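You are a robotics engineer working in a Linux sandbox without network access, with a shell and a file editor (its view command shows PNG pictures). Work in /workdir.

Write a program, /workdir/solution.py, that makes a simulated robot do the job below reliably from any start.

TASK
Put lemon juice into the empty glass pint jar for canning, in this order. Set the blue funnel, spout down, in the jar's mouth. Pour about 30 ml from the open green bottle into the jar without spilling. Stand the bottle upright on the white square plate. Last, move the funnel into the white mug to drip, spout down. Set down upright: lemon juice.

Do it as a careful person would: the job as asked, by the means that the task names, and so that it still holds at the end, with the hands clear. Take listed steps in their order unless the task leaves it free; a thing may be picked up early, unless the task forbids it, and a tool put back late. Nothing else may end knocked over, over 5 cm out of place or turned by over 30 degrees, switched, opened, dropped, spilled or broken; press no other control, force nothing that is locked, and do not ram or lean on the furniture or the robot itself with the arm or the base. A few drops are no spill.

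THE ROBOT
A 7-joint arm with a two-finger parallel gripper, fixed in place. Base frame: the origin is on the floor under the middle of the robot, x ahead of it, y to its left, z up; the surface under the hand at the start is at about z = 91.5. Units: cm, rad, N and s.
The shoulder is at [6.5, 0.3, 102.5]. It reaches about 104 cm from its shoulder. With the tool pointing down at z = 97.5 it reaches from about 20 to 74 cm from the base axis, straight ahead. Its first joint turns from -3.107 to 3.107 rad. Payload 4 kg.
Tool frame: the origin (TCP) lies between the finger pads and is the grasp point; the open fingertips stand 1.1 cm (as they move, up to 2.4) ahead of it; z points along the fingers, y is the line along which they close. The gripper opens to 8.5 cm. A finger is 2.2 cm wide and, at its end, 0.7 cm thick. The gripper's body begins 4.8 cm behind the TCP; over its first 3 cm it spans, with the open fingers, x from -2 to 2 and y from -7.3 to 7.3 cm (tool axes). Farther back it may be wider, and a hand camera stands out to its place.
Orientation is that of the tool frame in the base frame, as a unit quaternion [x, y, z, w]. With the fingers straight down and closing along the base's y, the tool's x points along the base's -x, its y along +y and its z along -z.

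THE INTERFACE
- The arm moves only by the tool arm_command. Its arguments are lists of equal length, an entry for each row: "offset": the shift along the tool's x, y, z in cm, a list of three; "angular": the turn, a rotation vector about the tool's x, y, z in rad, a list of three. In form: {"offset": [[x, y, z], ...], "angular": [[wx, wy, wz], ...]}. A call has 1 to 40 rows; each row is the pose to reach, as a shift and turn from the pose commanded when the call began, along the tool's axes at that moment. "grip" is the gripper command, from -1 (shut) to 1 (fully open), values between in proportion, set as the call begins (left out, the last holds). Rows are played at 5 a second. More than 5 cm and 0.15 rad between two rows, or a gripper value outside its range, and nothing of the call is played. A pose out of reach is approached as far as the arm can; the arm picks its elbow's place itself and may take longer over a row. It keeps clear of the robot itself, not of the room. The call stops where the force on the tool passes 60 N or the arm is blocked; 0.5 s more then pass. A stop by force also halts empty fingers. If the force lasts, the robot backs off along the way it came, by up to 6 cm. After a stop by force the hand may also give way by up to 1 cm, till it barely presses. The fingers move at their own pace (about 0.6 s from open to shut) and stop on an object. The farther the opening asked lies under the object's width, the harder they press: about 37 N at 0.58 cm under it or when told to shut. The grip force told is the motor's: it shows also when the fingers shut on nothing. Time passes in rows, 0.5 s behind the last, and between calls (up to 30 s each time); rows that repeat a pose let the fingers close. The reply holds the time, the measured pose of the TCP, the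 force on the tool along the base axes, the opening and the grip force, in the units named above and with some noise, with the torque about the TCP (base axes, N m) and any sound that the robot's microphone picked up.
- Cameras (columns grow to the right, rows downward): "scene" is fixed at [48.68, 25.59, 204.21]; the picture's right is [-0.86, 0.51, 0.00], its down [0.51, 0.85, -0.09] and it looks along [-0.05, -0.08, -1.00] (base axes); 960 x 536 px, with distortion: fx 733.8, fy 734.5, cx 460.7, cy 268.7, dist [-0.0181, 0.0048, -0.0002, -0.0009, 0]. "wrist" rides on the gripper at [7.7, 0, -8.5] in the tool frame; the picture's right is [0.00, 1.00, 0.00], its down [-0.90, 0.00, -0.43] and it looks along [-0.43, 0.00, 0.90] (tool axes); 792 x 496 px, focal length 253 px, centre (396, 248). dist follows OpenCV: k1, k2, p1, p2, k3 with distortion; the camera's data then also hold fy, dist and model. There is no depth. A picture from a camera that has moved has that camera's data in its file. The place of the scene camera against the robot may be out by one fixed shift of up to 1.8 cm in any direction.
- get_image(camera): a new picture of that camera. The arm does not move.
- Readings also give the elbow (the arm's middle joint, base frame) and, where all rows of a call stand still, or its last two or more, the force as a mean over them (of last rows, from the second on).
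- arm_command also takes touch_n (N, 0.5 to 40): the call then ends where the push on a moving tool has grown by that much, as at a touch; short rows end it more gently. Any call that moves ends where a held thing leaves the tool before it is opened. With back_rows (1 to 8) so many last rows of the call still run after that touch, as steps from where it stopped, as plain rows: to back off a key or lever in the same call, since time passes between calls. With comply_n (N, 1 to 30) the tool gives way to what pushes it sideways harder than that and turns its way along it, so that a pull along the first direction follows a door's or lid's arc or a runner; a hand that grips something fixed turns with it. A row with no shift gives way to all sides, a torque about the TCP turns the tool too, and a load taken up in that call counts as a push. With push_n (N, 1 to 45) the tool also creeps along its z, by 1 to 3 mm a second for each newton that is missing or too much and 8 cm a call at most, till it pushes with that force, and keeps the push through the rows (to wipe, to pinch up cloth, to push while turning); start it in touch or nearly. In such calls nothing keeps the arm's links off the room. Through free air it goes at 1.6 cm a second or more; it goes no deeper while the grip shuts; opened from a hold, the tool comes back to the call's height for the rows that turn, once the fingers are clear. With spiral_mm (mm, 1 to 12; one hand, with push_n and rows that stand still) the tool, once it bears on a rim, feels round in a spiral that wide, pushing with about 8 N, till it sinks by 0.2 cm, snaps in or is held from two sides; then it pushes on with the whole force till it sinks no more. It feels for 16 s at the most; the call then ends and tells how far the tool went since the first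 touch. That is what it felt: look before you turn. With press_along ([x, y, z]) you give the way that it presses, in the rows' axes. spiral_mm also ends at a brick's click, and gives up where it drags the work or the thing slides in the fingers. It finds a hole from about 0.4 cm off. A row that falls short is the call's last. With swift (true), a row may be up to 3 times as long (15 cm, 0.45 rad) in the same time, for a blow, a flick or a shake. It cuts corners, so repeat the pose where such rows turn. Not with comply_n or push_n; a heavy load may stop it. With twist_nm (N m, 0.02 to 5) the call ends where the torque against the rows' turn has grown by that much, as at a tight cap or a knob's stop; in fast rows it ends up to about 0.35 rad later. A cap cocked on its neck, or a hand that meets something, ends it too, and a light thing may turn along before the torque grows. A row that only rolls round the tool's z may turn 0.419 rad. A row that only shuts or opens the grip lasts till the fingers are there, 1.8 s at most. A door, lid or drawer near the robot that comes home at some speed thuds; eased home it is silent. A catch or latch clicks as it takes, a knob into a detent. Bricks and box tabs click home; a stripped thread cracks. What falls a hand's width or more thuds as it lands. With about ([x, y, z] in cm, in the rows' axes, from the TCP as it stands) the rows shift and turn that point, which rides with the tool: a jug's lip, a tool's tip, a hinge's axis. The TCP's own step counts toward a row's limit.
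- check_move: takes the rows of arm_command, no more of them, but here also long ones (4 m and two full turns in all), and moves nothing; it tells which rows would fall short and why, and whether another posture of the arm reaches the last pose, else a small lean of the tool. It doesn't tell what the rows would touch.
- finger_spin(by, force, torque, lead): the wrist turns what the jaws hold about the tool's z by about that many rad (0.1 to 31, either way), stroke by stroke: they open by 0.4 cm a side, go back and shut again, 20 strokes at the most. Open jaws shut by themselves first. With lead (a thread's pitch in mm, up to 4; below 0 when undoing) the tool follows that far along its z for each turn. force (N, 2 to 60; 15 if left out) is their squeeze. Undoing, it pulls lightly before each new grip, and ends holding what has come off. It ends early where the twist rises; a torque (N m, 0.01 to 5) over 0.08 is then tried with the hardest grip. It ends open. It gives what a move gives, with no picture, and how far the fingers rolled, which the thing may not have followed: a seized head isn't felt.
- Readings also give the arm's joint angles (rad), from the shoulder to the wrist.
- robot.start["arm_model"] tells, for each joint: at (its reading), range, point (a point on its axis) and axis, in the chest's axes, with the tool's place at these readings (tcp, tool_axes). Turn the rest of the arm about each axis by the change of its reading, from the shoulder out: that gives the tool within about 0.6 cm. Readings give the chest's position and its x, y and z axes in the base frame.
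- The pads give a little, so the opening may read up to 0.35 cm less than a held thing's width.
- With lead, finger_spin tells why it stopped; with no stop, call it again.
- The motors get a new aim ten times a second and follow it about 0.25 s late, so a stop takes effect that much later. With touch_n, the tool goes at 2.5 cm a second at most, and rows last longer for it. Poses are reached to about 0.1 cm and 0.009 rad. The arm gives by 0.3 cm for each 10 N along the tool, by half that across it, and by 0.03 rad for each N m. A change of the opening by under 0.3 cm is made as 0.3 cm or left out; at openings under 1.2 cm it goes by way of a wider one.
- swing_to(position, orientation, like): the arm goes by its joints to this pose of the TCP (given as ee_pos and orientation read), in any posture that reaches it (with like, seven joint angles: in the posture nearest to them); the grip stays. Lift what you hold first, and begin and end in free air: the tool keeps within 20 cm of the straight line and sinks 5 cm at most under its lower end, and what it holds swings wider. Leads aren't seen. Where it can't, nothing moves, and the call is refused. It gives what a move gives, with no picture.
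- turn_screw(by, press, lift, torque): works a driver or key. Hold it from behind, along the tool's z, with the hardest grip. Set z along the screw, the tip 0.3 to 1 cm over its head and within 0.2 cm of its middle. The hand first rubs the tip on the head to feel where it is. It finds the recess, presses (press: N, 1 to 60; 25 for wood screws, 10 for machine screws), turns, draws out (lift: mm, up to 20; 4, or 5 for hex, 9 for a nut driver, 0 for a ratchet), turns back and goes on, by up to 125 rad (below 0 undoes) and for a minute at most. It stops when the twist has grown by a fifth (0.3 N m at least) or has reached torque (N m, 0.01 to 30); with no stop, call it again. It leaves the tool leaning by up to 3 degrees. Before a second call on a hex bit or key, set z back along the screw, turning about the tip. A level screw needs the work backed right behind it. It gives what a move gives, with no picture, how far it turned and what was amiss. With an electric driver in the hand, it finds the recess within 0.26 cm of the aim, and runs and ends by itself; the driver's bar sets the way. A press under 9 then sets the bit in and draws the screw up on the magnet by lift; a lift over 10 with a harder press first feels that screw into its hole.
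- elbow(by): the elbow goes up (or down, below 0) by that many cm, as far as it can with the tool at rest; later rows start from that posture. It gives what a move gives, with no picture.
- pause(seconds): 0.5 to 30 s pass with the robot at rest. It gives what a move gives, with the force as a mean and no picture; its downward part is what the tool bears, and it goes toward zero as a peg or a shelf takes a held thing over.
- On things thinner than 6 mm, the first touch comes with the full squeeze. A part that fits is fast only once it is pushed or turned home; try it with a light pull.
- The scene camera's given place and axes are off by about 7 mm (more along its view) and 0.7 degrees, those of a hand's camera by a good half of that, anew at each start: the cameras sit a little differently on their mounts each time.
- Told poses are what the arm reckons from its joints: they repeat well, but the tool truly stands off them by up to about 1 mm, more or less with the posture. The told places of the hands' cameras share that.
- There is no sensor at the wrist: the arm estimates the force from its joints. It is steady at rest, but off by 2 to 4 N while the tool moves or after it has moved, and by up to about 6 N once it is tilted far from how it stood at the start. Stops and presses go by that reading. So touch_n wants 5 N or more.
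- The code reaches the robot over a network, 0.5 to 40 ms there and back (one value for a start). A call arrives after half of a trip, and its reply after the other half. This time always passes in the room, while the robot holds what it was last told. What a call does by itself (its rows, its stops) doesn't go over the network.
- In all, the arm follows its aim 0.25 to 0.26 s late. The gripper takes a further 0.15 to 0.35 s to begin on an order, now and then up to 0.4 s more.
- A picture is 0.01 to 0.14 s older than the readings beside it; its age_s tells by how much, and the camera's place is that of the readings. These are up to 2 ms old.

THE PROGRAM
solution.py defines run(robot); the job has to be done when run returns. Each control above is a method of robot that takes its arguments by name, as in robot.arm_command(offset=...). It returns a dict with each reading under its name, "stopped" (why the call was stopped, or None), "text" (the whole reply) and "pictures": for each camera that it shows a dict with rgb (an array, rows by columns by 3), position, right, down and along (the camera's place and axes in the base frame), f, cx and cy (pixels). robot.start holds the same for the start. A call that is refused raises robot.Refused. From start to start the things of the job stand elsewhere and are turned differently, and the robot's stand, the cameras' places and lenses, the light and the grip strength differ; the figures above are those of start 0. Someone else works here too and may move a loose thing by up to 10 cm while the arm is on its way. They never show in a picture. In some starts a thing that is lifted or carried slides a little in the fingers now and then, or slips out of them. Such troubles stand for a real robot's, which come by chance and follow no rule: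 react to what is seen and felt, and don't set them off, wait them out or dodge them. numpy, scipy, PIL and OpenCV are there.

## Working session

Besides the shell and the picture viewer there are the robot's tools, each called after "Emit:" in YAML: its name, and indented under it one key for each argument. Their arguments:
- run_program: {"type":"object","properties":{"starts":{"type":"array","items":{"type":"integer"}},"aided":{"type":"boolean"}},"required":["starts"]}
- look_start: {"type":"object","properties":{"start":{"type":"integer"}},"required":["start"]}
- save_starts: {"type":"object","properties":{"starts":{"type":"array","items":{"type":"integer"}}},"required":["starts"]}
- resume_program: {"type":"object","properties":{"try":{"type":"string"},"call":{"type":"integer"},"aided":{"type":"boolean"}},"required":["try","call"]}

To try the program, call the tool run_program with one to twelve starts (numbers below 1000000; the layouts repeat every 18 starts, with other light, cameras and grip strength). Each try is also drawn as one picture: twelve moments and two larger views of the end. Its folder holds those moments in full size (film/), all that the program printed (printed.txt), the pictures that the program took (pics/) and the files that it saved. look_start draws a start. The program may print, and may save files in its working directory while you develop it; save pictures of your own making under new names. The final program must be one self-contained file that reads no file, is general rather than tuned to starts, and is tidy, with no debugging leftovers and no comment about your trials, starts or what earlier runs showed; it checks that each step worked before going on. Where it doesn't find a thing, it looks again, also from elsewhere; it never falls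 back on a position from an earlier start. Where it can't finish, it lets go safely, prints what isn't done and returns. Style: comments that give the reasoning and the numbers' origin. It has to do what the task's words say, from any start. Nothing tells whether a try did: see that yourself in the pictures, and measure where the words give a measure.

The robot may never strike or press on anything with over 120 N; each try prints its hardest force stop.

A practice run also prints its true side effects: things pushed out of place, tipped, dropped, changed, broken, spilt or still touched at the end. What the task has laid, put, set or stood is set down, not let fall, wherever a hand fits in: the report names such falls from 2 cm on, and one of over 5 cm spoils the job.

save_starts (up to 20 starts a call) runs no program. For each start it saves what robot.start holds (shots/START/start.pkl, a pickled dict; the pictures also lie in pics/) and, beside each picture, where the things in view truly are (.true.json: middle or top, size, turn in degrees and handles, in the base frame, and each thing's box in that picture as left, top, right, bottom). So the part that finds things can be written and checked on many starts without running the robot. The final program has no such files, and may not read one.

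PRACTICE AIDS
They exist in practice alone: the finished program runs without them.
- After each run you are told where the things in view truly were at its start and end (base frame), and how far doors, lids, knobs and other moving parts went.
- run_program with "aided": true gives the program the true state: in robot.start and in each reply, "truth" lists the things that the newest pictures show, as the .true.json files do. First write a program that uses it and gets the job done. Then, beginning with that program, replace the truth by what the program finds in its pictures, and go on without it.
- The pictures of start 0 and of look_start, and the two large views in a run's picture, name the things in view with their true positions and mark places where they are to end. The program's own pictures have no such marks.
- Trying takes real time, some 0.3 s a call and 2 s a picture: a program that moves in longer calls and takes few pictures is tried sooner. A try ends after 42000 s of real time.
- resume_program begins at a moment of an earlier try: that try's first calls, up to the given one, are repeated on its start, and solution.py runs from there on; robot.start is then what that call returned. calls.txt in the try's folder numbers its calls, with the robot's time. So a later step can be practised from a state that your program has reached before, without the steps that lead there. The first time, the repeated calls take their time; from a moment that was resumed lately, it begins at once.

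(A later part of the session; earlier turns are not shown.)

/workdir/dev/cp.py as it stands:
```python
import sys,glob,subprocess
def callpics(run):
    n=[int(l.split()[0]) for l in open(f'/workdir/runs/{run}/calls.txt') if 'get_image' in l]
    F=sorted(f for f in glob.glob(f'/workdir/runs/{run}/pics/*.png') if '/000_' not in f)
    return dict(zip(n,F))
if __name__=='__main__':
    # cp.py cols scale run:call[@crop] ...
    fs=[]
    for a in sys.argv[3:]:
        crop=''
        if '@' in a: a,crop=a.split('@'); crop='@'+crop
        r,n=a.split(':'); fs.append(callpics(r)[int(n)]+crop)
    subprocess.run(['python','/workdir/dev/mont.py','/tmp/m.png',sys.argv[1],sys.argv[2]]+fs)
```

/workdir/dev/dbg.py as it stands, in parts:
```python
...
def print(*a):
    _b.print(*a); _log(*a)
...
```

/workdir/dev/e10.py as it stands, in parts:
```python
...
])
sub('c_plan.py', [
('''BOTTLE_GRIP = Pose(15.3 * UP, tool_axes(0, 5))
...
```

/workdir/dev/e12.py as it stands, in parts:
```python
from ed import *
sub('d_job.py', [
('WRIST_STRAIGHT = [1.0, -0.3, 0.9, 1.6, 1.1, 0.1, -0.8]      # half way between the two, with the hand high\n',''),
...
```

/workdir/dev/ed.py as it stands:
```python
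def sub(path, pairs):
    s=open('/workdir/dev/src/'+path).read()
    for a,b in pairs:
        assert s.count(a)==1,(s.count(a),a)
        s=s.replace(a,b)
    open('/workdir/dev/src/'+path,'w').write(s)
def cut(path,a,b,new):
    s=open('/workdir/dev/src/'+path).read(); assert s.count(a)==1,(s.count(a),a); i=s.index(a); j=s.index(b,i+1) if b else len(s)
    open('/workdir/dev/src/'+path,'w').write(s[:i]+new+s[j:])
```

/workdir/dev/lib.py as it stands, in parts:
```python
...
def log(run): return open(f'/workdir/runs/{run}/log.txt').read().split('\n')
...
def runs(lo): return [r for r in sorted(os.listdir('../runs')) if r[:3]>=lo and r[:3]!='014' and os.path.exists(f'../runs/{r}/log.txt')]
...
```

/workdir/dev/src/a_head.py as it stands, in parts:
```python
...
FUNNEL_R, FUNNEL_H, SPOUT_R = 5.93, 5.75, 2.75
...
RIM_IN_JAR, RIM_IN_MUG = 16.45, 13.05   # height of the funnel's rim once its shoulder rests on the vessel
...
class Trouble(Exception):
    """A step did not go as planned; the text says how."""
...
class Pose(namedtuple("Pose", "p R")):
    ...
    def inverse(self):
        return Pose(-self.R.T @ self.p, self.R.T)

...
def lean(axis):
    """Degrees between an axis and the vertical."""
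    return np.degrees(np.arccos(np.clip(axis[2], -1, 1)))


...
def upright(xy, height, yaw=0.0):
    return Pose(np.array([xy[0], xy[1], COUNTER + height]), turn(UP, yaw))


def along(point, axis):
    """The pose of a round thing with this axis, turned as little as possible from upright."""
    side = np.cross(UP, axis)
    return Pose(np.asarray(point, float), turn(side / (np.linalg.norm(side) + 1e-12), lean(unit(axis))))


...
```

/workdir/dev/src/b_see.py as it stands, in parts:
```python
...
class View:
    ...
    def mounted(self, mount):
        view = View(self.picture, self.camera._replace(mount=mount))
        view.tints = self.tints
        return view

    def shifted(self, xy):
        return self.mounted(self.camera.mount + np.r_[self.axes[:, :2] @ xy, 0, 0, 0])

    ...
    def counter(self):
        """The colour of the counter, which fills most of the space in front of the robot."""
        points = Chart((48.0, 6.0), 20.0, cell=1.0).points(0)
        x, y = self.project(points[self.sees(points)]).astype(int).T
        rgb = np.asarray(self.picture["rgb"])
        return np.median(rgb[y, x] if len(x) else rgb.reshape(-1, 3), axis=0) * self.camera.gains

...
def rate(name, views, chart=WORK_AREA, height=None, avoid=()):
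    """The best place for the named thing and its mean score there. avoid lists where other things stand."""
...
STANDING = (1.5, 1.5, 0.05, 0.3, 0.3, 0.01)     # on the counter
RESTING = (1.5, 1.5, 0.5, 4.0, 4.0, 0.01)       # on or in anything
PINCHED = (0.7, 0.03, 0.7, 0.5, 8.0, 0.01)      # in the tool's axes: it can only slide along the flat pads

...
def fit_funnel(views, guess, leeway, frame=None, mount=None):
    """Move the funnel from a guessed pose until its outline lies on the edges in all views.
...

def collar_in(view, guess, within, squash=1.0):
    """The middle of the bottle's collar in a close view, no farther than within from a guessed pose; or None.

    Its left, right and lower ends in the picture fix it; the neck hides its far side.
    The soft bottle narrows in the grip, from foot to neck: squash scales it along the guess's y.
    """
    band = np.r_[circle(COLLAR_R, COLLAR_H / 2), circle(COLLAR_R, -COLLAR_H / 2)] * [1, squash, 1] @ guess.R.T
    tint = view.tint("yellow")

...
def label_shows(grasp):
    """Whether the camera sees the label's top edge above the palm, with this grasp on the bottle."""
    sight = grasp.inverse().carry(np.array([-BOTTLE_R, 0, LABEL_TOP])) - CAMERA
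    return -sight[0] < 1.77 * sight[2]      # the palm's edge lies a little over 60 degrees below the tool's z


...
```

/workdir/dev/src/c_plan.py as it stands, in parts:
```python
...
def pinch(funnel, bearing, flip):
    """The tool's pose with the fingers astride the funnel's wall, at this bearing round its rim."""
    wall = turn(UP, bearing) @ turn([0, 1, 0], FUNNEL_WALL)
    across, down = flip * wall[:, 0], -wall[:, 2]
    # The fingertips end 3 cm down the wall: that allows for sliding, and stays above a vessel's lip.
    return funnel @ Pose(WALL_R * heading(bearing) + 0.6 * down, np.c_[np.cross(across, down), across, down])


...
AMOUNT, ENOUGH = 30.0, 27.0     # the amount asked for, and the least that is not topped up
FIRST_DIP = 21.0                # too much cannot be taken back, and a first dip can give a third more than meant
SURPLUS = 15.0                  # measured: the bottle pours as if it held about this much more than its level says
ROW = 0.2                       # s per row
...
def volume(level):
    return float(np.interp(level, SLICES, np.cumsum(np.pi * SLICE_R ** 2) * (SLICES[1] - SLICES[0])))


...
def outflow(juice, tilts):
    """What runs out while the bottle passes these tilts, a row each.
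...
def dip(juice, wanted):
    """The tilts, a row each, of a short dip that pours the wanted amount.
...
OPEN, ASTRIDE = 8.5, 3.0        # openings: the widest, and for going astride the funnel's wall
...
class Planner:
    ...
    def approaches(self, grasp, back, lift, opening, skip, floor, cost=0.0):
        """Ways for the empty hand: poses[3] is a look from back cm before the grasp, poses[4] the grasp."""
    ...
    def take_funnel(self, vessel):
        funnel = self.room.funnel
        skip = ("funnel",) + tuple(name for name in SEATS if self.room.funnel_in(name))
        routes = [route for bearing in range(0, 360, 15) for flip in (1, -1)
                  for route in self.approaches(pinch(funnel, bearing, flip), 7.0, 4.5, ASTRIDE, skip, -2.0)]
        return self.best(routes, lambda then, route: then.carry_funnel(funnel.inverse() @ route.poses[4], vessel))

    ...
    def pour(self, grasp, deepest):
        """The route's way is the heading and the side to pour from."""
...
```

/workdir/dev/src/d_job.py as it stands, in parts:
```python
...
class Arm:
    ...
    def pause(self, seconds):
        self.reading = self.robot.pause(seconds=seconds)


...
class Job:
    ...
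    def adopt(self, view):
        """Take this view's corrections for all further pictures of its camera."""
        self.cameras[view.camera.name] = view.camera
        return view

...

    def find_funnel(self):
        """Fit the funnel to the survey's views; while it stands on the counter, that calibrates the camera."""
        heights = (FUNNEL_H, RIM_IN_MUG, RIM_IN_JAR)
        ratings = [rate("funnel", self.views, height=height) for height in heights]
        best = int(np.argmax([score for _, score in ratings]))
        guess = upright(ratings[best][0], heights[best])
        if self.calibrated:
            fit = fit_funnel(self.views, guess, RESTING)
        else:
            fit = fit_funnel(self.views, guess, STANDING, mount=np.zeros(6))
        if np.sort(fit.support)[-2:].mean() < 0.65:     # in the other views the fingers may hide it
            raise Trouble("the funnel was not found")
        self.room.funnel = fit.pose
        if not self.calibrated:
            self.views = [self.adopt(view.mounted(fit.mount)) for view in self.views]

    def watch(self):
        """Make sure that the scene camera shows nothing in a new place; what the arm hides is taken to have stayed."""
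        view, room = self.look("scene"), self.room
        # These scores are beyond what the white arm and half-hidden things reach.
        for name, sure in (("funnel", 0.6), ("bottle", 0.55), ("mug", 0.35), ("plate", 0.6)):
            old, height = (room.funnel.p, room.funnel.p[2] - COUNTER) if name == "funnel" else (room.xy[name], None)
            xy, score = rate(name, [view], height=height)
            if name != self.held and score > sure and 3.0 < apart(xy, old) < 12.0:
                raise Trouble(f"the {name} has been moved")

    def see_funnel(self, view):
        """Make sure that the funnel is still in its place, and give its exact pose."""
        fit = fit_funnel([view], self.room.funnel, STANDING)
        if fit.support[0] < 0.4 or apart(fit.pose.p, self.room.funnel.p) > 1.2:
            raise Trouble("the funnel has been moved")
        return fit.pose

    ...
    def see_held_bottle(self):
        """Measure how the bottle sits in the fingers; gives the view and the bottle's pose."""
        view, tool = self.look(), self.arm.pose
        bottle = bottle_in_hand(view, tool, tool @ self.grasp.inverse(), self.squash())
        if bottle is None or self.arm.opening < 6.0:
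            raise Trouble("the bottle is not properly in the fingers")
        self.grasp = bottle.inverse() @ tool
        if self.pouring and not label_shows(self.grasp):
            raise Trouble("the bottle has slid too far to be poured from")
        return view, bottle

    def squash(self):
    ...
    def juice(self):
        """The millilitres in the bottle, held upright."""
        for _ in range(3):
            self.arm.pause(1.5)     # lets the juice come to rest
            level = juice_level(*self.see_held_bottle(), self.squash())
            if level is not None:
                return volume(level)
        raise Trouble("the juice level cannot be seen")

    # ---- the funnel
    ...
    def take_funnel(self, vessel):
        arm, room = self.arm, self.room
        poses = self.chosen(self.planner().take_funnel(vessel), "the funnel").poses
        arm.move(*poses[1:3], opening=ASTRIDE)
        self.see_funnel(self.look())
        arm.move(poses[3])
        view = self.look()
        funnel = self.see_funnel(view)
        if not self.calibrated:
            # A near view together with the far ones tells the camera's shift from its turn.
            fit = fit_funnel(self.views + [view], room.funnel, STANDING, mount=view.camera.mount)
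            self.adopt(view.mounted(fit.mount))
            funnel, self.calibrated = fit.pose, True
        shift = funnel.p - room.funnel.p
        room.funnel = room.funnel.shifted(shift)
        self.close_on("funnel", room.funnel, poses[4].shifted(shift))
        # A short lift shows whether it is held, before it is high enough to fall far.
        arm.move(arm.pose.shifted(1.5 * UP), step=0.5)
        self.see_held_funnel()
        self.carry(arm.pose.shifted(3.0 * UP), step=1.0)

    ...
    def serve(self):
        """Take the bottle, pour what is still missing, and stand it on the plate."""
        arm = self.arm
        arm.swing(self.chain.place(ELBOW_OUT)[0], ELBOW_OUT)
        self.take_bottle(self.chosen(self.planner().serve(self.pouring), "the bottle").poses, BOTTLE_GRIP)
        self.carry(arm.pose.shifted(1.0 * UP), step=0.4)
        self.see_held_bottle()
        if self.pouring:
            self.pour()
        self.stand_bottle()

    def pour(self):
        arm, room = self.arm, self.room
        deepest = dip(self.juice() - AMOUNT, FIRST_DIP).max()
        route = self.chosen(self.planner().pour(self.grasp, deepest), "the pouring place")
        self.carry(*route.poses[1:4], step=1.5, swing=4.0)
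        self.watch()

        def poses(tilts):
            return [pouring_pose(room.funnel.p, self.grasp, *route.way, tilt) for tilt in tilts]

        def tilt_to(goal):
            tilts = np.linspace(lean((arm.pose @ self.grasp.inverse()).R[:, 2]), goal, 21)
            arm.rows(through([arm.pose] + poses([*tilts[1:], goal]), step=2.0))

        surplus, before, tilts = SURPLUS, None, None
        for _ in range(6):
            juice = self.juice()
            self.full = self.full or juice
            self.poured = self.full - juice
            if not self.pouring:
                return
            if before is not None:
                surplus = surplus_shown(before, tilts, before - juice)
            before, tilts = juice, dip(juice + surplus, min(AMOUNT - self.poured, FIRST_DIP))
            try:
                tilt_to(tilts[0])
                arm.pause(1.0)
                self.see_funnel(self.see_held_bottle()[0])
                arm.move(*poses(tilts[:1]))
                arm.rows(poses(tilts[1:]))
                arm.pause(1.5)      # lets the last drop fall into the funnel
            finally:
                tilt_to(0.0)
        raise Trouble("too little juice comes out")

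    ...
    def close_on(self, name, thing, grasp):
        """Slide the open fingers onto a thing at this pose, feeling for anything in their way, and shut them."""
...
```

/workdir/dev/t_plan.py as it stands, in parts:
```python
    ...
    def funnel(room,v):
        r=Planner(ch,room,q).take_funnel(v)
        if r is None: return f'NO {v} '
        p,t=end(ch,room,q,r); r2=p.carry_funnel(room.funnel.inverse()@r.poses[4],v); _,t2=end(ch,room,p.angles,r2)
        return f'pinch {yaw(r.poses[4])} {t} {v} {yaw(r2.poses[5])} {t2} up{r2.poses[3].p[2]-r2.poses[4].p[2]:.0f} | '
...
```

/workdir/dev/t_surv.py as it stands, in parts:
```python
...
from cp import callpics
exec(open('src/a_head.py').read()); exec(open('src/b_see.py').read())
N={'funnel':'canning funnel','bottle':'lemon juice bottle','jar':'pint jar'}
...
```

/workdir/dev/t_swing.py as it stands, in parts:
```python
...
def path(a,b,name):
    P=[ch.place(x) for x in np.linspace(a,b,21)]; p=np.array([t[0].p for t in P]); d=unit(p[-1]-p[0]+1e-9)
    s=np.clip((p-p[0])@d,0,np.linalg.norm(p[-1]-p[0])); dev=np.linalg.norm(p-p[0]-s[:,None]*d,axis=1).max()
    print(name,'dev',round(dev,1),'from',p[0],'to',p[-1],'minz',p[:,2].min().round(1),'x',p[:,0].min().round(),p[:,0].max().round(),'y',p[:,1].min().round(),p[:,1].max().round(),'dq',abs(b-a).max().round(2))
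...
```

Emit:
run_program:
  starts: [32,34,35,28,18,19,21,42]
  aided: true

```text
start 32: the program ran to its end; ended at 242 s after 132 calls; force stops 0; side effects: none; picture: runs/020_start32/film.png
truly, at the start (base frame, cm): canning funnel middle [51.5, -3.0, 94.4], turned -90.0 degrees; pint jar middle [40.6, 12.2, 97.9], turned 156.0 degrees; lemon juice bottle middle [61.0, 23.8, 103.7], turned 33.0 degrees; square plate middle [70.3, -1.7, 92.6], turned -86.0 degrees; mug middle [36.5, -8.1, 96.2], turned -99.0 degrees; bottle cap middle [37.0, 25.0, 92.2], turned -90.0 degrees
truly, at the end (base frame, cm): canning funnel middle [36.9, -6.3, 101.6], turned -46.0 degrees; pint jar middle [40.6, 12.2, 97.9], turned 156.0 degrees; lemon juice bottle middle [70.3, -1.7, 104.1], turned 12.0 degrees; square plate middle [70.3, -1.7, 92.6], turned -86.0 degrees; mug middle [36.5, -8.1, 96.2], turned -99.0 degrees; bubble remover middle [56.7, -14.4, 91.8], turned 0.0 degrees
truly, parts that move: rubber strap turns from 0 (shut) to 120 (open) degrees: 0 at the start, 0 to 0 on the way, 0 at the end
Done: 34 ml poured.

start 34: the program ran to its end; ended at 292 s after 151 calls; force stops 0; side effects: none; picture: runs/020_start34/film.png
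truly, at the start (base frame, cm): canning funnel middle [43.0, 1.9, 94.4], turned 178.0 degrees; pint jar middle [62.7, 30.3, 97.9], turned 35.0 degrees; lemon juice bottle middle [48.7, 31.3, 103.7], turned -77.0 degrees; square plate middle [70.3, 3.3, 92.6], turned -86.0 degrees; mug middle [32.9, 19.9, 96.2], turned -30.0 degrees; bubble remover middle [56.7, -9.4, 91.8], turned 0.0 degrees
truly, at the end (base frame, cm): canning funnel middle [31.4, 20.6, 101.6], turned -154.0 degrees; pint jar middle [62.7, 30.3, 97.9], turned 35.0 degrees; lemon juice bottle middle [70.2, 3.1, 104.1], turned -74.0 degrees; square plate middle [70.3, 3.3, 92.6], turned -86.0 degrees; mug middle [32.9, 19.9, 96.2], turned -30.0 degrees; bubble remover middle [56.7, -9.4, 91.8], turned 0.0 degrees
truly, parts that move: rubber strap turns from 0 (shut) to 120 (open) degrees: 0 at the start, 0 to 0 on the way, 0 at the end
Trying again, as the funnel has been moved.
Done: 30 ml poured.

start 35: the program ran to its end; ended at 274 s after 147 calls; force stops 0; side effects: none; picture: runs/020_start35/film.png
truly, at the start (base frame, cm): canning funnel middle [47.7, 2.9, 94.4], turned 1.0 degrees; pint jar middle [50.5, 27.3, 97.9], turned -163.0 degrees; lemon juice bottle middle [63.5, 21.7, 103.7], turned 63.0 degrees; square plate middle [70.3, -1.7, 92.6], turned -86.0 degrees; mug middle [33.3, -6.2, 96.2], turned 146.0 degrees; bubble remover middle [56.7, -14.4, 91.8], turned 0.0 degrees
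truly, at the end (base frame, cm): canning funnel middle [34.9, -7.2, 101.6], turned 90.0 degrees; pint jar middle [50.5, 27.3, 97.9], turned -163.0 degrees; lemon juice bottle middle [70.3, -1.4, 104.1], turned 13.0 degrees; square plate middle [70.3, -1.7, 92.6], turned -86.0 degrees; mug middle [33.3, -6.2, 96.2], turned 146.0 degrees; rubber strap middle [82.5, 35.4, 109.1], turned to 0.0 degrees (shut 0.0, open 120.0); salt jar middle [76.5, 23.7, 95.4], turned -70.0 degrees
truly, parts that move: rubber strap turns from 0 (shut) to 120 (open) degrees: 0 at the start, 0 to 0 on the way, 0 at the end
Trying again, as the funnel has been moved.
Done: 32 ml poured.

start 28: the program ran to its end; ended at 455 s after 225 calls; force stops 0; side effects: none; picture: runs/020_start28/film.png
truly, at the start (base frame, cm): canning funnel middle [49.1, -4.6, 94.4], turned 172.0 degrees; pint jar middle [49.6, 16.1, 97.9], turned 89.0 degrees; lemon juice bottle middle [50.9, 28.1, 103.7], turned -144.0 degrees; square plate middle [70.3, -1.7, 92.6], turned -86.0 degrees; mug middle [36.4, 13.2, 96.2], turned 68.0 degrees; bubble remover middle [56.7, -14.4, 91.8], turned 0.0 degrees
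truly, at the end (base frame, cm): canning funnel middle [35.7, 11.4, 101.7], turned -143.0 degrees; pint jar middle [49.6, 16.1, 97.9], turned 89.0 degrees; lemon juice bottle middle [70.3, -1.5, 104.1], turned 163.0 degrees; square plate middle [70.3, -1.7, 92.6], turned -86.0 degrees; mug middle [36.4, 13.2, 96.2], turned 68.0 degrees; bubble remover middle [56.7, -14.4, 91.8], turned 0.0 degrees
truly, parts that move: rubber strap turns from 0 (shut) to 120 (open) degrees: 0 at the start, 0 to 0 on the way, 0 at the end
Trying again, as the bottle has slid too far to be poured from.
Trying again, as a move did not arrive (stopped in row 8: the held thing left the tool; the commanded pose is now the measured one).
Done: 27 ml poured.

start 18: the program ran to its end; ended at 292 s after 157 calls; force stops 0; side effects: none; picture: runs/020_start18/film.png
truly, at the start (base frame, cm): canning funnel middle [47.7, 4.5, 94.4], turned 11.0 degrees; pint jar middle [52.8, 18.7, 97.9], turned -180.0 degrees; lemon juice bottle middle [52.5, 29.0, 103.7], turned 20.0 degrees; square plate middle [70.3, 3.3, 92.6], turned -86.0 degrees; mug middle [37.5, 18.9, 96.2], turned -30.0 degrees; bottle cap middle [37.0, 30.0, 92.2], turned -90.0 degrees; bubble remover middle [56.7, -9.4, 91.8], turned 0.0 degrees
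truly, at the end (base frame, cm): canning funnel middle [36.0, 19.7, 101.6], turned 19.0 degrees; pint jar middle [52.8, 18.7, 97.9], turned 180.0 degrees; lemon juice bottle middle [70.5, 3.4, 104.1], turned 1.0 degrees; square plate middle [70.3, 3.3, 92.6], turned -86.0 degrees; mug middle [37.5, 18.9, 96.2], turned -29.0 degrees; bubble remover middle [56.7, -9.4, 91.8], turned 0.0 degrees
truly, parts that move: rubber strap turns from 0 (shut) to 120 (open) degrees: 0 at the start, 0 to 0 on the way, 0 at the end
Done: 32 ml poured.

start 19: the program ran to its end; ended at 235 s after 132 calls; force stops 0; side effects: none; picture: runs/020_start19/film.png
truly, at the start (base frame, cm): canning funnel middle [50.8, -5.8, 94.4], turned 175.0 degrees; pint jar middle [41.9, 8.6, 97.9], turned -168.0 degrees; lemon juice bottle middle [61.2, 12.6, 103.7], turned -116.0 degrees; square plate middle [70.3, -6.7, 92.6], turned -86.0 degrees; mug middle [32.3, -6.4, 96.2], turned -60.0 degrees; bubble remover middle [56.7, -19.4, 91.8], turned 0.0 degrees
truly, at the end (base frame, cm): canning funnel middle [31.5, -4.9, 101.6], turned -170.0 degrees; pint jar middle [41.9, 8.6, 97.9], turned -168.0 degrees; lemon juice bottle middle [70.4, -6.4, 104.1], turned -136.0 degrees; square plate middle [70.3, -6.7, 92.6], turned -86.0 degrees; mug middle [32.3, -6.4, 96.2], turned -60.0 degrees; bubble remover middle [56.7, -19.4, 91.8], turned 0.0 degrees
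truly, parts that move: rubber strap turns from 0 (shut) to 120 (open) degrees: 0 at the start, 0 to 0 on the way, 0 at the end
Done: 33 ml poured.

start 21: the program ran to its end; ended at 240 s after 132 calls; force stops 0; side effects: none; picture: runs/020_start21/film.png
truly, at the start (base frame, cm): canning funnel middle [54.6, 5.5, 94.4], turned -84.0 degrees; pint jar middle [39.9, 6.6, 97.9], turned -46.0 degrees; lemon juice bottle middle [51.0, 23.4, 103.7], turned -156.0 degrees; square plate middle [75.3, -1.7, 92.6], turned -86.0 degrees; mug middle [37.1, -11.7, 96.2], turned -151.0 degrees; bubble remover middle [61.7, -14.4, 91.8], turned 0.0 degrees
truly, at the end (base frame, cm): canning funnel middle [38.7, -10.9, 101.7], turned -89.0 degrees; pint jar middle [39.9, 6.6, 97.9], turned -46.0 degrees; lemon juice bottle middle [75.6, -1.5, 104.1], turned 154.0 degrees; square plate middle [75.3, -1.7, 92.6], turned -86.0 degrees; mug middle [37.1, -11.7, 96.2], turned -151.0 degrees; bubble remover middle [61.7, -14.4, 91.8], turned 0.0 degrees
truly, parts that move: rubber strap turns from 0 (shut) to 120 (open) degrees: 0 at the start, 0 to 0 on the way, 0 at the end
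Done: 36 ml poured.

start 42: the program ran to its end; ended at 253 s after 140 calls; force stops 0; side effects: none; picture: runs/020_start42/film.png
truly, at the start (base frame, cm): canning funnel middle [48.7, -4.7, 94.4], turned 93.0 degrees; pint jar middle [32.1, 11.0, 97.9], turned 10.0 degrees; lemon juice bottle middle [51.3, 17.3, 103.7], turned -86.0 degrees; square plate middle [70.3, -1.7, 92.6], turned -86.0 degrees; mug middle [33.2, -14.5, 96.2], turned -43.0 degrees; bottle cap middle [37.0, 25.0, 92.2], turned -90.0 degrees
truly, at the end (base frame, cm): canning funnel middle [31.9, -13.3, 101.7], turned 94.0 degrees; pint jar middle [32.1, 11.0, 97.9], turned 10.0 degrees; lemon juice bottle middle [70.1, -1.6, 104.1], turned -106.0 degrees; square plate middle [70.3, -1.7, 92.6], turned -86.0 degrees; mug middle [33.2, -14.5, 96.2], turned -43.0 degrees; bubble remover middle [56.7, -14.4, 91.8], turned 0.0 degrees
truly, parts that move: rubber strap turns from 0 (shut) to 120 (open) degrees: 0 at the start, 0 to 0 on the way, 0 at the end
Done: 33 ml poured.
```

```bash
cd /workdir/runs; for r in 020_*; do echo "== $r"; grep -h "juice \|^dip\|surplus\|Trying\|Done\|STOP.*held\|sound" $r/log.txt | cut -c1-150 | tr '\n' ';'; echo; done
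```

```text
== 020_start18
#81 t163 juice 643.7;dip juice613.7 want21.0 [75.77 83.68] 14;#87 t172 juice 644.1;dip juice659.1 want21.0 [74.38 82.37] 14;#96 t191 juice 622.2;surplus 19.0 after 22.0;dip juice641.2 want8.0 [74.95 83.23] 8;#105 t209 juice 612.2;Done: 32 ml poured.;
== 020_start19
#56 t108 juice 758.0;dip juice728.0 want21.0 [71.8  80.18] 14;#62 t117 juice 758.2;dip juice773.2 want21.0 [69.32 78.34] 14;#71 t136 juice 738.8;surplus 9.7 after 19.4;dip juice748.5 want10.6 [70.78 79.68] 9;#80 t155 juice 724.7;Done: 33 ml poured.;
== 020_start21
#56 t110 juice 706.6;dip juice676.6 want21.0 [73.81 81.85] 14;#62 t120 juice 706.3;dip juice721.3 want21.0 [72.1  80.41] 14;#71 t139 juice 686.7;surplus 9.3 after 19.6;dip juice696.1 want10.4 [73.12 81.47] 9;#80 t158 juice 670.6;Done: 36 ml poured.;
== 020_start28
#81 t164 juice 791.6;dip juice761.6 want21.0 [70.04 78.87] 14;#87 t174 juice 791.2;dip juice806.2 want21.0 [66.78 76.48] 14;#96 t194 juice 768.8;surplus 19.0 after 22.4;dip juice787.8 want7.6 [68.29 77.62] 8;Trying again, as the bottle has slid too far to be poured from.;#137 t291 juice 759.8;dip juice729.8 want21.0 [71.71 80.11] 14;  #138 STOP stopped in row 8: the held thing left the tool; the commanded pose is  [63.86, 28.54, 117.37] [-1.2, 1.9, 1.8];Trying again, as a move did not arrive (stopped in row 8: the held thing left the tool; the commanded pose is now the measured one).;#167 t361 juice 761.0;dip juice731.0 want21.0 [71.66 80.07] 14;#173 t372 juice 763.8;Done: 27 ml poured.;
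== 020_start32
#56 t111 juice 660.0;dip juice630.0 want21.0 [75.29 83.22] 14;#62 t120 juice 659.7;dip juice674.7 want21.0 [73.87 81.9 ] 14;#71 t139 juice 633.6;surplus 35.6 after 26.1;dip juice669.2 want3.9 [74.05 81.69] 7;#80 t158 juice 626.2;Done: 34 ml poured.;
== 020_start34
Trying again, as the funnel has been moved.;#75 t154 juice 647.1;dip juice617.1 want21.0 [75.67 83.58] 14;#81 t162 juice 647.4;dip juice662.4 want21.0 [74.28 82.27] 14;#90 t181 juice 626.6;surplus 14.3 after 20.8;dip juice640.9 want9.2 [74.95 82.78] 9;#99 t199 juice 617.4;Done: 30 ml poured.;
== 020_start35
Trying again, as the funnel has been moved.;#71 t142 juice 643.5;dip juice613.5 want21.0 [75.78 83.68] 14;#77 t150 juice 643.6;dip juice658.6 want21.0 [74.4  82.39] 14;#86 t170 juice 624.4;surplus 7.3 after 19.2;dip juice631.7 want10.8 [75.24 83.5 ] 9;#95 t188 juice 611.8;Done: 32 ml poured.;
== 020_start42
#64 t121 juice 580.2;dip juice550.2 want21.0 [77.57 85.42] 14;#70 t130 juice 579.7;dip juice594.7 want21.0 [76.32 84.2 ] 14;#79 t150 juice 554.9;surplus 31.4 after 24.8;dip juice586.4 want5.2 [76.56 84.79] 7;#88 t168 juice 547.1;Done: 33 ml poured.;
```

```bash
cd /workdir/runs; grep -v "support\|route" 020_start28/log.txt | cut -c1-200 | sed -n 20,110p
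```

```text
#60 t122 swing [0.03, -0.494, 0.14, 1.477, 0.0, 1.548, 0.119]
#68 t130 survey real346 f[ 49.72  16.09 107.99] l0.3 bottle[64.02 28.24] plate[70.28 -1.51] berries[88.96 -6.63] mug[35.88 11.46] jar[49.72 16.09] st36.0
#68 t130 has_room True [64.02 28.24] real351
#69 t146 swing [1.74, -0.529, 1.885, 1.541, 2.22, -1.33, -1.468]
#73 t155 bottle [63.86 28.72]  T[64.0, 28.2, 103.7] tilt0 z[91.5, 115.8]
#79 t162 held b [ 63.96  28.37 104.73] lean0.1 [-0.03  0.02 14.76] o7.16 g28.6  T[63.9, 28.3, 104.7] tilt0 z[92.5, 116.8]
#81 t164 held b [ 63.96  28.38 104.74] lean0.1 [-0.05  0.03 14.75] o7.16 g28.3  T[63.9, 28.3, 104.7] tilt0 z[92.5, 116.8]
#81 t164 juice 791.6
dip juice761.6 want21.0 [70.04 78.87] 14
#87 t174 held b [ 62.21  13.9  116.16] lean0.3 [-0.03  0.03 14.79] o7.16 g27.8  T[62.2, 13.9, 116.1] tilt0 z[103.9, 128.3]
#87 t174 juice 791.2
dip juice806.2 want21.0 [66.78 76.48] 14
#90 t181 held b [ 62.57  13.75 110.15] lean66.8 [ 0.01 -0.07 15.22] o7.19 g28.6  T[62.7, 13.7, 110.2] tilt67 z[100.7, 119.7]
#90 t181 funnel [ 49.62  16.06 105.03] lean0.3  T[49.7, 16.0, 105.1] tilt0 z[102.1, 108.0]
#96 t194 held b [ 62.36  13.86 116.15] lean0.2 [ 0.01  0.   15.22] o7.16 g28.4  T[62.3, 13.8, 116.1] tilt0 z[103.9, 128.2]
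#96 t194 juice 768.8
surplus 19.0 after 22.4
dip juice787.8 want7.6 [68.29 77.62] 8
#99 t200 held b [ 62.17  13.85 113.43] lean67.9 [ 0.03 -0.08 15.22] o7.19 g28.6  T[62.3, 13.8, 113.5] tilt68 z[104.2, 122.8]
#99 t200 funnel [ 49.62  16.05 105.  ] lean0.5  T[49.7, 16.0, 105.1] tilt0 z[102.1, 108.0]
Trying again, as the bottle has slid too far to be poured from.
  #111 STOP stopped in row 5: the force on the tool changed by as much as was aske [63.87, 28.71, 107.14] [-0.3, 2.5, -1.8]
#111 lower 0.545580332271058
#116 t248 swing [0.054, -0.482, 0.148, 1.541, 0.0, 1.375, 0.103]
#124 t256 survey real2127 f[ 49.72  16.1  107.96] l0.3 bottle[63.96 28.65] plate[70.25 -1.5 ] berries[88.97 -6.79] mug[35.87 11.49] jar[49.72 16.1 ] st36.0
#124 t256 has_room True [63.96 28.65] real2131
#125 t272 swing [1.735, -0.534, 1.869, 1.541, 2.234, -1.321, -1.482]
#129 t281 bottle [63.83 28.97]  T[63.9, 28.6, 103.7] tilt0 z[91.5, 115.8]
#135 t289 held b [ 63.93  28.85 104.66] lean0.3 [-0.21  0.06 14.73] o7.16 g25.7  T[63.9, 28.8, 104.5] tilt0 z[92.4, 116.7]
#137 t291 held b [ 63.95  28.81 104.67] lean0.3 [-0.21  0.06 14.72] o7.16 g25.5  T[63.9, 28.7, 104.6] tilt0 z[92.4, 116.7]
#137 t291 juice 759.8
dip juice729.8 want21.0 [71.71 80.11] 14
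  #138 STOP stopped in row 8: the held thing left the tool; the commanded pose is  [63.86, 28.54, 117.37] [-1.2, 1.9, 1.8]
Trying again, as a move did not arrive (stopped in row 8: the held thing left the tool; the commanded pose is now the measured one).
  #140 STOP stopped in row 3: the force on the tool changed by as much as was aske [63.88, 28.54, 117.08] [0.3, 2.1, 2.0]
  #141 STOP stopped in row 3: the force on the tool changed by as much as was aske [63.88, 28.53, 117.08] [-1.6, 1.6, 1.8]
#141 lower 11.361213129408213
#146 t319 swing [0.033, -0.496, 0.14, 1.48, 0.002, 1.543, 0.112]
#154 t327 survey real2376 f[ 49.73  16.09 107.99] l0.5 bottle[63.97 28.77] plate[70.29 -1.51] berries[88.88 -6.58] mug[35.89 11.48] jar[49.73 16.09] st36.0
#154 t327 has_room True [63.97 28.77] real2381
#155 t342 swing [1.737, -0.536, 1.873, 1.539, 2.232, -1.325, -1.478]
#159 t351 bottle [63.84 29.11]  T[63.9, 28.7, 103.7] tilt0 z[91.5, 115.8]
#165 t359 held b [ 63.82  28.91 104.65] lean0.2 [-0.2  -0.03 14.82] o6.99 g27.8  T[63.8, 28.8, 104.6] tilt0 z[92.4, 116.8]
#167 t361 held b [ 63.84  28.93 104.67] lean0.1 [-0.22 -0.   14.8 ] o6.99 g28.3  T[63.8, 28.8, 104.6] tilt0 z[92.4, 116.8]
#167 t361 juice 761.0
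dip juice731.0 want21.0 [71.66 80.07] 14
#173 t372 held b [ 62.28  18.12 115.51] lean0.1 [-0.1   0.02 15.48] o6.99 g28.2  T[62.3, 18.1, 115.5] tilt0 z[103.3, 127.7]
#173 t372 juice 763.8
#177 t379 held b [ 70.23  -1.44 107.36] lean0.1 [-0.13  0.02 15.44] o6.99 g28.0  T[70.2, -1.5, 107.3] tilt1 z[95.1, 119.5]
  #179 STOP stopped in row 10: the force on the tool changed by as much as was ask [70.23, -1.58, 107.38] [-0.4, 2.4, -2.7]
#179 lower 1.0378170728988891
#180 t382 held b [ 70.28  -1.47 104.14] lean0.2 [-0.13 -0.02 15.44] o6.99 g28.6  T[70.3, -1.5, 104.1] tilt0 z[91.9, 116.3]
#185 t400 swing [0.03, -0.494, 0.134, 1.48, 0.005, 1.543, 0.106]
#193 t408 survey real2601 f[ 49.72  16.09 107.99] l0.5 bottle[70.69 -1.36] plate[70.29 -1.51] berries[89.41 -6.84] mug[35.88 11.46] jar[49.72 16.09] st36.0
#195 t414 funnel [ 49.74  16.08 105.11] lean0.4  T[49.7, 16.0, 105.1] tilt0 z[102.1, 108.0]
#197 t416 funnel [ 49.74  16.06 105.1 ] lean0.4  T[49.7, 16.0, 105.1] tilt0 z[102.1, 108.0]
#203 t423 held f [ 49.82  16.24 106.55] lean0.7 [-2.68 -4.54 -0.37]  T[49.8, 16.1, 106.6] tilt1 z[103.6, 109.6]
#207 t428 held f [ 31.2   22.85 110.04] lean0.5 [-2.69 -4.52 -0.4 ]  T[31.1, 22.8, 110.1] tilt1 z[107.1, 113.1]
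mouth [35.77 11.44] -> [35.81 11.47] cam [ 36.06  11.65 119.27]
#210 t432 held f [ 35.76  11.46 105.47] lean0.4 [-2.68 -4.5  -0.46]  T[35.7, 11.4, 105.5] tilt0 z[102.6, 108.5]
  #212 STOP stopped in row 13: the force on the tool changed by as much as was ask [34.37, 6.42, 104.05] [-0.8, 1.6, 1.3]
#212 lower 0.9619356992586319
#214 t440 seated [35.81 11.47]  T[36.4, 13.2, 96.2] tilt0 z[91.5, 101.0]
#217 t447 swing [0.033, -0.494, 0.138, 1.478, 0.003, 1.548, 0.112]
#225 t455 survey real2692 f[ 35.73  11.57 104.51] l2.5 bottle[70.58 -1.4 ] plate[70.29 -1.51] berries[89.15 -6.99] mug[35.73 11.57] jar[50.11 16.47] st36.0
Done: 27 ml poured.
```

```bash
cd /workdir/runs/020_start28; sed -n '135,148p' calls.txt | cut -c1-200; ls; ls film
```

```text
135 288.8 s get_image
136 290.9 s pause
137 290.9 s get_image
138 293.9 s arm_command
139 294.6 s arm_command
140 295.8 s arm_command
141 296.9 s arm_command
142 299.3 s arm_command
143 301.8 s arm_command
144 303.4 s arm_command
145 304.7 s arm_command
146 319.1 s swing_to
147 319.1 s get_image
148 319.1 s get_image
calls.txt
film
film.png
log.txt
pics
printed.txt
solution.py
00_0s.png
01_34s.png
02_55s.png
03_90s.png
04_109s.png
05_146s.png
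06_172s.png
07_217s.png
08_272s.png
09_342s.png
10_400s.png
11_455s.png
```

View /workdir/runs/020_start28/film.png

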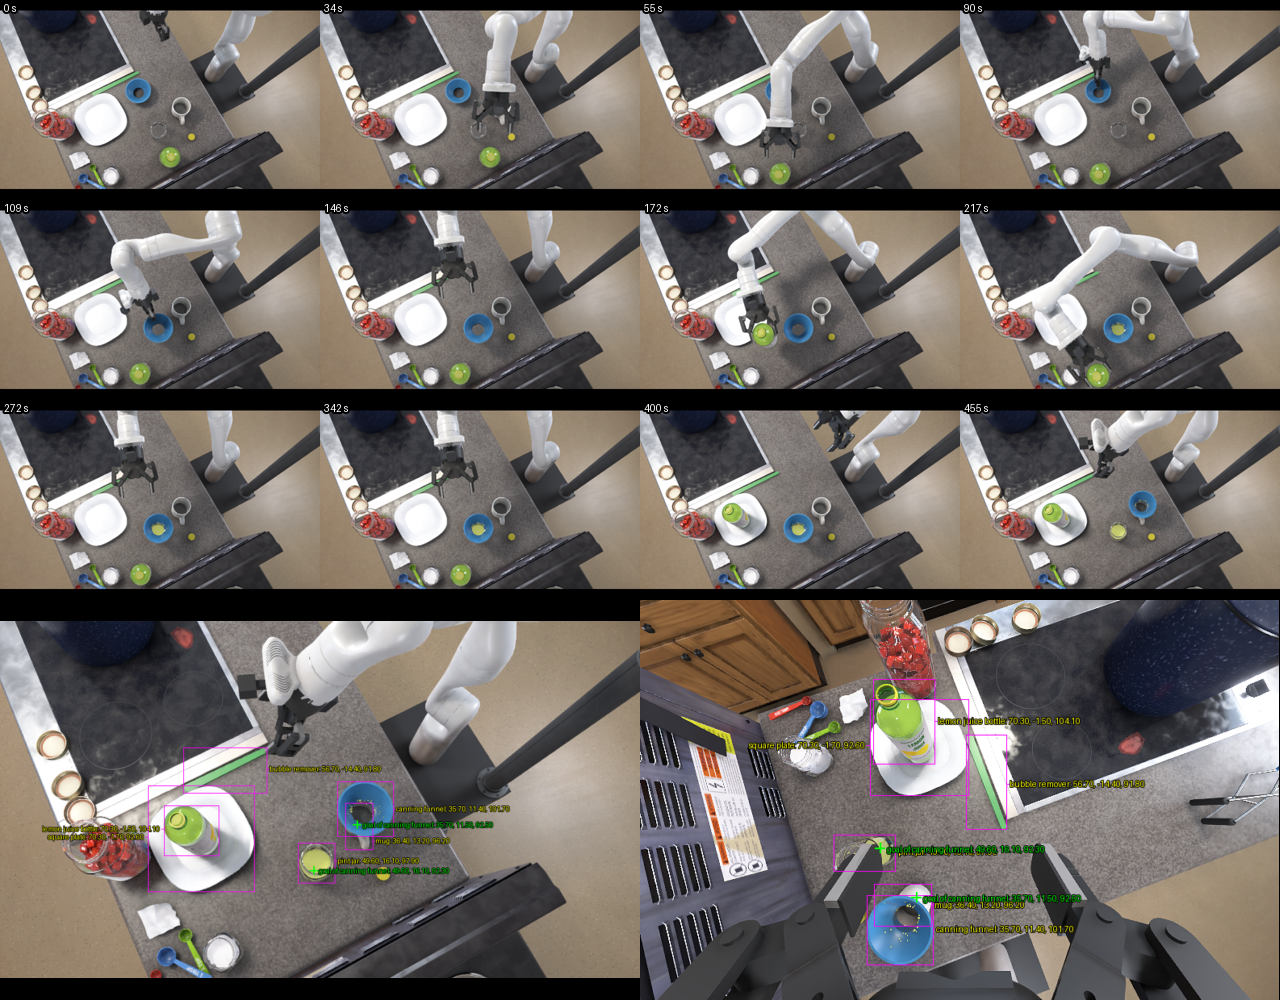

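```bash
cd /workdir/dev; cat > t7.py <<'EOF'
exec(open('/workdir/dev/lib.py').read())
np.set_printoptions(precision=1,suppress=True,linewidth=220)
for run in runs('019'):
    L=log(run); out=[]; j=None; d=None
    for i,l in enumerate(L):
        m=re.match(r'#\d+ t\d+ juice ([\d.]+)',l)
        if m:
            v=float(m.group(1))
            if d is not None and j-v>3:
                t=dip(*d); sp=np.linspace(-40,90,27); out.append((j,d[1],j-v,np.interp(j-v,[outflow(j+s,t) for s in sp],sp)))
            j=v; d=None
        m=re.match(r'dip juice([\d.]+) want([\d.]+)',l)
        if m and float(m.group(1))>j-25: d=(float(m.group(1)),float(m.group(2)))
    print(run,*[np.array(o) for o in out])
EOF
python t7.py
```

```text
019_start24 [759.3  21.   24.2  22.2] [735.1   5.7   7.5  40.4]
019_start30 [777.1  21.   22.9  17.7] [754.2   7.1   7.6  21.3]
019_start31 [768.8  21.   22.2  15.8] [746.6   7.8   9.7  30. ]
019_start33 [768.   21.   22.8  17.6] [750.1  12.2   8.5  -9.5] [745.8   7.8   9.7  26.6]
020_start18 [644.1  21.   21.9  18.8] [622.2   8.   10.   39.5]
020_start19 [758.2  21.   19.4   9.7] [738.8  10.6  14.1  31.7]
020_start21 [706.3  21.   19.6   9.5] [686.7  10.4  16.1  49.8]
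020_start28 [791.2  21.   22.4  18.9] [768.8   7.6   9.   28.4]
020_start32 [659.7  21.   26.1  35.6] [633.6   3.9   7.4  79.3]
020_start34 [647.4  21.   20.8  14.2] [626.6   9.2   9.2  14.3]
020_start35 [643.6  21.   19.2   7.3] [624.4  10.8  12.6  22.2]
020_start42 [579.7  21.   24.8  31.5] [554.9   5.2   7.8  68. ]
```

```bash
cd /workdir/runs; grep -l "left the tool\|not properly" */log.txt | while read f; do echo "== $f"; grep -B4 -A5 "left the tool\|not properly" $f | grep -v "support" | cut -c1-190 | head -14; done
```

```text
== 013_start10/log.txt
route the pouring place: gap2.9 cost1.6 (90, -1)
#94 t233 held b [ 62.43  16.   116.22] lean0.2 [-0.2   0.05 15.09] o7.03 g38.4  T[62.4, 16.1, 116.0] tilt2 z[103.7, 128.3]
#94 t233 juice 723.8
dip juice723.8 want29.0 [71.38 79.88] 18
Trying again, as the bottle is not properly in the fingers.
  #104 STOP stopped in row 5: the force on the tool changed by as much as was aske [62.93, 29.24, 106.88] [-2.7, -2.5, -0.8]
#104 lower 0.7894127158008644
#117 t281 survey real1061 f[ 49.79  15.93 108.11] l0.8 bottle[63.18 29.18] plate[70.62 -1.76] berries[89.42 -7.22] mug[35.94 11.21] jar[49.79 15.93] st36.4
#117 t281 posture 1 [63.18 29.18] real1070
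--
route the pouring place: gap2.9 cost1.6 (80, -1)
#134 t341 held b [ 62.36  13.84 116.1 ] lean0.1 [-0.36  0.06 15.14] o7.03 g38.4  T[62.3, 13.9, 115.9] tilt2 z[103.5, 128.2]
#134 t341 juice 723.5
dip juice723.5 want28.7 [71.39 79.86] 18
== 018_start20/log.txt
#110 t191 held b [ 63.55  29.17 104.59] lean0.5 [-0.46 -0.11 14.88] o7.1 g21.5  T[63.6, 29.2, 104.6] tilt0 z[92.4, 116.8]
#110 t191 juice 789.6
dip juice759.6 want30.0 [69.73 78.61] 19
route the pouring place: gap2.7 cost2.0 (80, -1)
  #111 STOP stopped in row 5: the held thing left the tool; the commanded pose is  [63.68, 28.71, 114.17] [3.2, -0.6, 11.3]
Trying again, as a move did not arrive (stopped in row 5: the held thing left the tool; the commanded pose is now the measured one).
  #112 STOP stopped in row 5: the arm was blocked; the commanded pose is now the m [64.38, 28.8, 114.48] [2.7, 0.6, -1.3]
  #113 STOP stopped in row 3: the force on the tool changed by as much as was aske [64.3, 28.85, 114.5] [1.9, 0.9, -1.9]
  #114 STOP stopped in row 3: the force on the tool changed by as much as was aske [64.3, 28.83, 114.52] [1.9, 0.7, -1.5]
#114 lower 8.63661675772373
#119 t220 swing [0.042, -0.496, 0.145, 1.48, 0.002, 1.543, 0.11]
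== 019_start33/log.txt
#76 t133 held b [ 54.6   29.17 104.7 ] lean0.5 [-0.39 -0.03 14.77] o6.96 g39.9  T[54.6, 29.1, 104.6] tilt0 z[92.4, 116.8]
#76 t133 juice 767.1
dip juice737.1 want21.0 [71.37 79.85] 14
route the pouring place: gap2.9 cost2.6 (100, -1)
Trying again, as the bottle is not properly in the fingers.
  #87 STOP stopped in row 20: the force on the tool changed by as much as was ask [54.7, 28.73, 109.81] [0.5, 2.2, -6.0]
  #88 STOP stopped in row 3: the force on the tool changed by as much as was aske [54.74, 28.78, 109.81] [0.9, 3.3, -4.7]
#88 lower 4.040312243581511
Trying again, as it found no way there; nothing moved.
#95 t174 swing [0.035, -0.496, 0.136, 1.482, 0.007, 1.541, 0.108]
== 020_start28/log.txt
#137 t291 held b [ 63.95  28.81 104.67] lean0.3 [-0.21  0.06 14.72] o7.16 g25.5  T[63.9, 28.7, 104.6] tilt0 z[92.4, 116.7]
#137 t291 juice 759.8
dip juice729.8 want21.0 [71.71 80.11] 14
route the pouring place: gap2.9 cost2.3 (90, -1)
  #138 STOP stopped in row 8: the held thing left the tool; the commanded pose is  [63.86, 28.54, 117.37] [-1.2, 1.9, 1.8]
Trying again, as a move did not arrive (stopped in row 8: the held thing left the tool; the commanded pose is now the measured one).
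  #140 STOP stopped in row 3: the force on the tool changed by as much as was aske [63.88, 28.54, 117.08] [0.3, 2.1, 2.0]
  #141 STOP stopped in row 3: the force on the tool changed by as much as was aske [63.88, 28.53, 117.08] [-1.6, 1.6, 1.8]
#141 lower 11.361213129408213
#146 t319 swing [0.033, -0.496, 0.14, 1.48, 0.002, 1.543, 0.112]
```

```bash
cd /workdir/dev; cat > /tmp/e.py <<'EOF'
import sys; sys.path.insert(0,'/workdir/dev')
from ed import *
sub('b_see.py',[('''PINCHED = (0.7''','''FALLEN = (2.5, 2.5, 2.5, 15.0, 15.0, 0.01)      # on its side
PINCHED = (0.7'''),
('''def collar_in(view''','''def fallen_funnels(xy):
    """Poses, all round this place, of a funnel that lies on the edges of its rim and its spout."""
    slope = np.arctan2(FUNNEL_R - SPOUT_R, FUNNEL_H)
    lying = along([1.5, 0, FUNNEL_R * np.cos(slope)], np.array([np.cos(slope), 0, np.sin(slope)]))
    return [upright(xy, 0, yaw) @ lying for yaw in range(0, 360, 30)]


def collar_in(view''')])
sub('c_plan.py',[('''        routes = [route for bearing in range(0, 360, 15) for flip in (1, -1)
                  for route in self.approaches(pinch(funnel, bearing, flip), 7.0, 4.5, ASTRIDE, skip, -2.0)]
''','''        pinches = [pinch(funnel, bearing, flip) for bearing in range(0, 360, 15) for flip in (1, -1)]
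        # On a fallen funnel, only fingers that point steeply down keep the hand off the counter.
        routes = [route for grasp in pinches if lean(-grasp.R[:, 2]) < 48
                  for route in self.approaches(grasp, 7.0, 4.5, ASTRIDE, skip, -2.0)]
'''),
('''SURPLUS = 15.0  ''','''TOP_UP_EXCESS = 2.0             # measured: a short dip gives about this much more than outflow reckons
SURPLUS = 18.0  ''')])
cut('d_job.py','    def find_funnel','    def watch','''    def find_funnel(self):
        """Fit the funnel to the survey's views; while it stands on the counter, that calibrates the camera."""
        def support(fit):
            return np.sort(fit.support)[-2:].mean()     # in the other views the fingers may hide it

        heights = (FUNNEL_H, RIM_IN_MUG, RIM_IN_JAR)
        ratings = [rate("funnel", self.views, height=height) for height in heights]
        best = int(np.argmax([score for _, score in ratings]))
        guess = upright(ratings[best][0], heights[best])
        if self.calibrated:
            fit = fit_funnel(self.views, guess, RESTING)
            if support(fit) < 0.65:
                fit = max((fit_funnel(self.views, pose, FALLEN) for pose in fallen_funnels(ratings[0][0])), key=support)
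        else:
            fit = fit_funnel(self.views, guess, STANDING, mount=np.zeros(6))
            self.views = [self.adopt(view.mounted(fit.mount)) for view in self.views]
        if support(fit) < 0.65:
            raise Trouble("the funnel was not found")
        self.room.funnel = fit.pose

''')
sub('d_job.py',[
('''        if self.pouring and not label_shows(self.grasp):
            raise Trouble("the bottle has slid too far to be poured from")
        return view, bottle
''','''        return view, bottle
'''),
('''        """The millilitres in the bottle, held upright."""''','''        """The millilitres in the bottle, held upright; brings the amount poured up to date."""'''),
('''            if level is not None:
                return volume(level)
''','''            if level is not None:
                self.poured = self.full - volume(level) if self.full else 0.0
                return volume(level)
'''),
('''        self.see_held_bottle()
        if self.pouring:
            self.pour()
''','''        juice = self.juice()
        if self.pouring:
            self.pour(juice)
'''),
('''    def pour(self):
        arm, room = self.arm, self.room
        deepest = dip(self.juice() - AMOUNT, FIRST_DIP).max()
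''','''    def pour(self, juice):
        arm, room = self.arm, self.room
        deepest = dip(juice - AMOUNT, FIRST_DIP).max()
'''),
('''            self.full = self.full or juice
            self.poured = self.full - juice
            if not self.pouring:
                return
''','''            self.full = self.full or juice
            if not self.pouring:
                return
'''),
('''            before, tilts = juice, dip(juice + surplus, min(AMOUNT - self.poured, FIRST_DIP))
            try:
                tilt_to(tilts[0])
                arm.pause(1.0)
                self.see_funnel(self.see_held_bottle()[0])
''','''            wanted = np.clip(AMOUNT - self.poured - TOP_UP_EXCESS, AMOUNT - ENOUGH, FIRST_DIP)
            before, tilts = juice, dip(juice + surplus, wanted)
            check_grip()
            try:
                tilt_to(tilts[0])
                arm.pause(1.0)
                self.see_funnel(self.see_held_bottle()[0])
                check_grip()
'''),
('''        surplus, before, tilts = SURPLUS, None, None
''','''        def check_grip():
            # Where the palm hides the label, the pads are near the shoulder, and the level reads too high.
            if not label_shows(self.grasp):
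                raise Trouble("the bottle has slid too far to be poured from")

        surplus, before, tilts = SURPLUS, None, None
'''),
('''        arm = self.arm
        if self.held is not None and arm.opening < 0.15:
''','''        arm = self.arm
        arm.pause(1.5)      # fingers that have lost their load go on closing
        if self.held is not None and arm.opening < 0.15:
'''),
('''        fit = fit_funnel([view], self.room.funnel, STANDING)
        if fit.support''','''        fit = fit_funnel([view], self.room.funnel, STANDING if lean(self.room.funnel.R[:, 2]) < 15 else RESTING)
        if fit.support'''),
('''        shift = funnel.p - room.funnel.p
        room.funnel = room.funnel.shifted(shift)
        self.close_on("funnel", room.funnel, poses[4].shifted(shift))
''','''        grasp, room.funnel = funnel @ room.funnel.inverse() @ poses[4], funnel
        self.close_on("funnel", funnel, grasp)
'''),
])
EOF
python /tmp/e.py; sed -n '/def serve(self):/,/def stand_bottle/p' src/d_job.py; grep -n "SURPLUS\b.*=\|TOP_UP" src/c_plan.py
```

```text
    def serve(self):
        """Take the bottle, pour what is still missing, and stand it on the plate."""
        arm = self.arm
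        arm.swing(self.chain.place(ELBOW_OUT)[0], ELBOW_OUT)
        self.take_bottle(self.chosen(self.planner().serve(self.pouring), "the bottle").poses, BOTTLE_GRIP)
        self.carry(arm.pose.shifted(1.0 * UP), step=0.4)
        juice = self.juice()
        if self.pouring:
            self.pour(juice)
        self.stand_bottle()

    def pour(self, juice):
        arm, room = self.arm, self.room
        deepest = dip(juice - AMOUNT, FIRST_DIP).max()
        route = self.chosen(self.planner().pour(self.grasp, deepest), "the pouring place")
        self.carry(*route.poses[1:4], step=1.5, swing=4.0)
        self.watch()

        def poses(tilts):
            return [pouring_pose(room.funnel.p, self.grasp, *route.way, tilt) for tilt in tilts]

        def tilt_to(goal):
            tilts = np.linspace(lean((arm.pose @ self.grasp.inverse()).R[:, 2]), goal, 21)
            arm.rows(through([arm.pose] + poses([*tilts[1:], goal]), step=2.0))

        def check_grip():
            # Where the palm hides the label, the pads are near the shoulder, and the level reads too high.
            if not label_shows(self.grasp):
                raise Trouble("the bottle has slid too far to be poured from")

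        surplus, before, tilts = SURPLUS, None, None
        for _ in range(6):
            juice = self.juice()
            self.full = self.full or juice
            if not self.pouring:
                return
            if before is not None:
                surplus = surplus_shown(before, tilts, before - juice)
            wanted = np.clip(AMOUNT - self.poured - TOP_UP_EXCESS, AMOUNT - ENOUGH, FIRST_DIP)
            before, tilts = juice, dip(juice + surplus, wanted)
            check_grip()
            try:
                tilt_to(tilts[0])
                arm.pause(1.0)
                self.see_funnel(self.see_held_bottle()[0])
                check_grip()
                arm.move(*poses(tilts[:1]))
                arm.rows(poses(tilts[1:]))
                arm.pause(1.5)      # lets the last drop fall into the funnel
            finally:
                tilt_to(0.0)
        raise Trouble("too little juice comes out")

    def stand_bottle(self):
140:TOP_UP_EXCESS = 2.0             # measured: a short dip gives about this much more than outflow reckons
141:SURPLUS = 18.0                  # measured: the bottle pours as if it held about this much more than its level says
```

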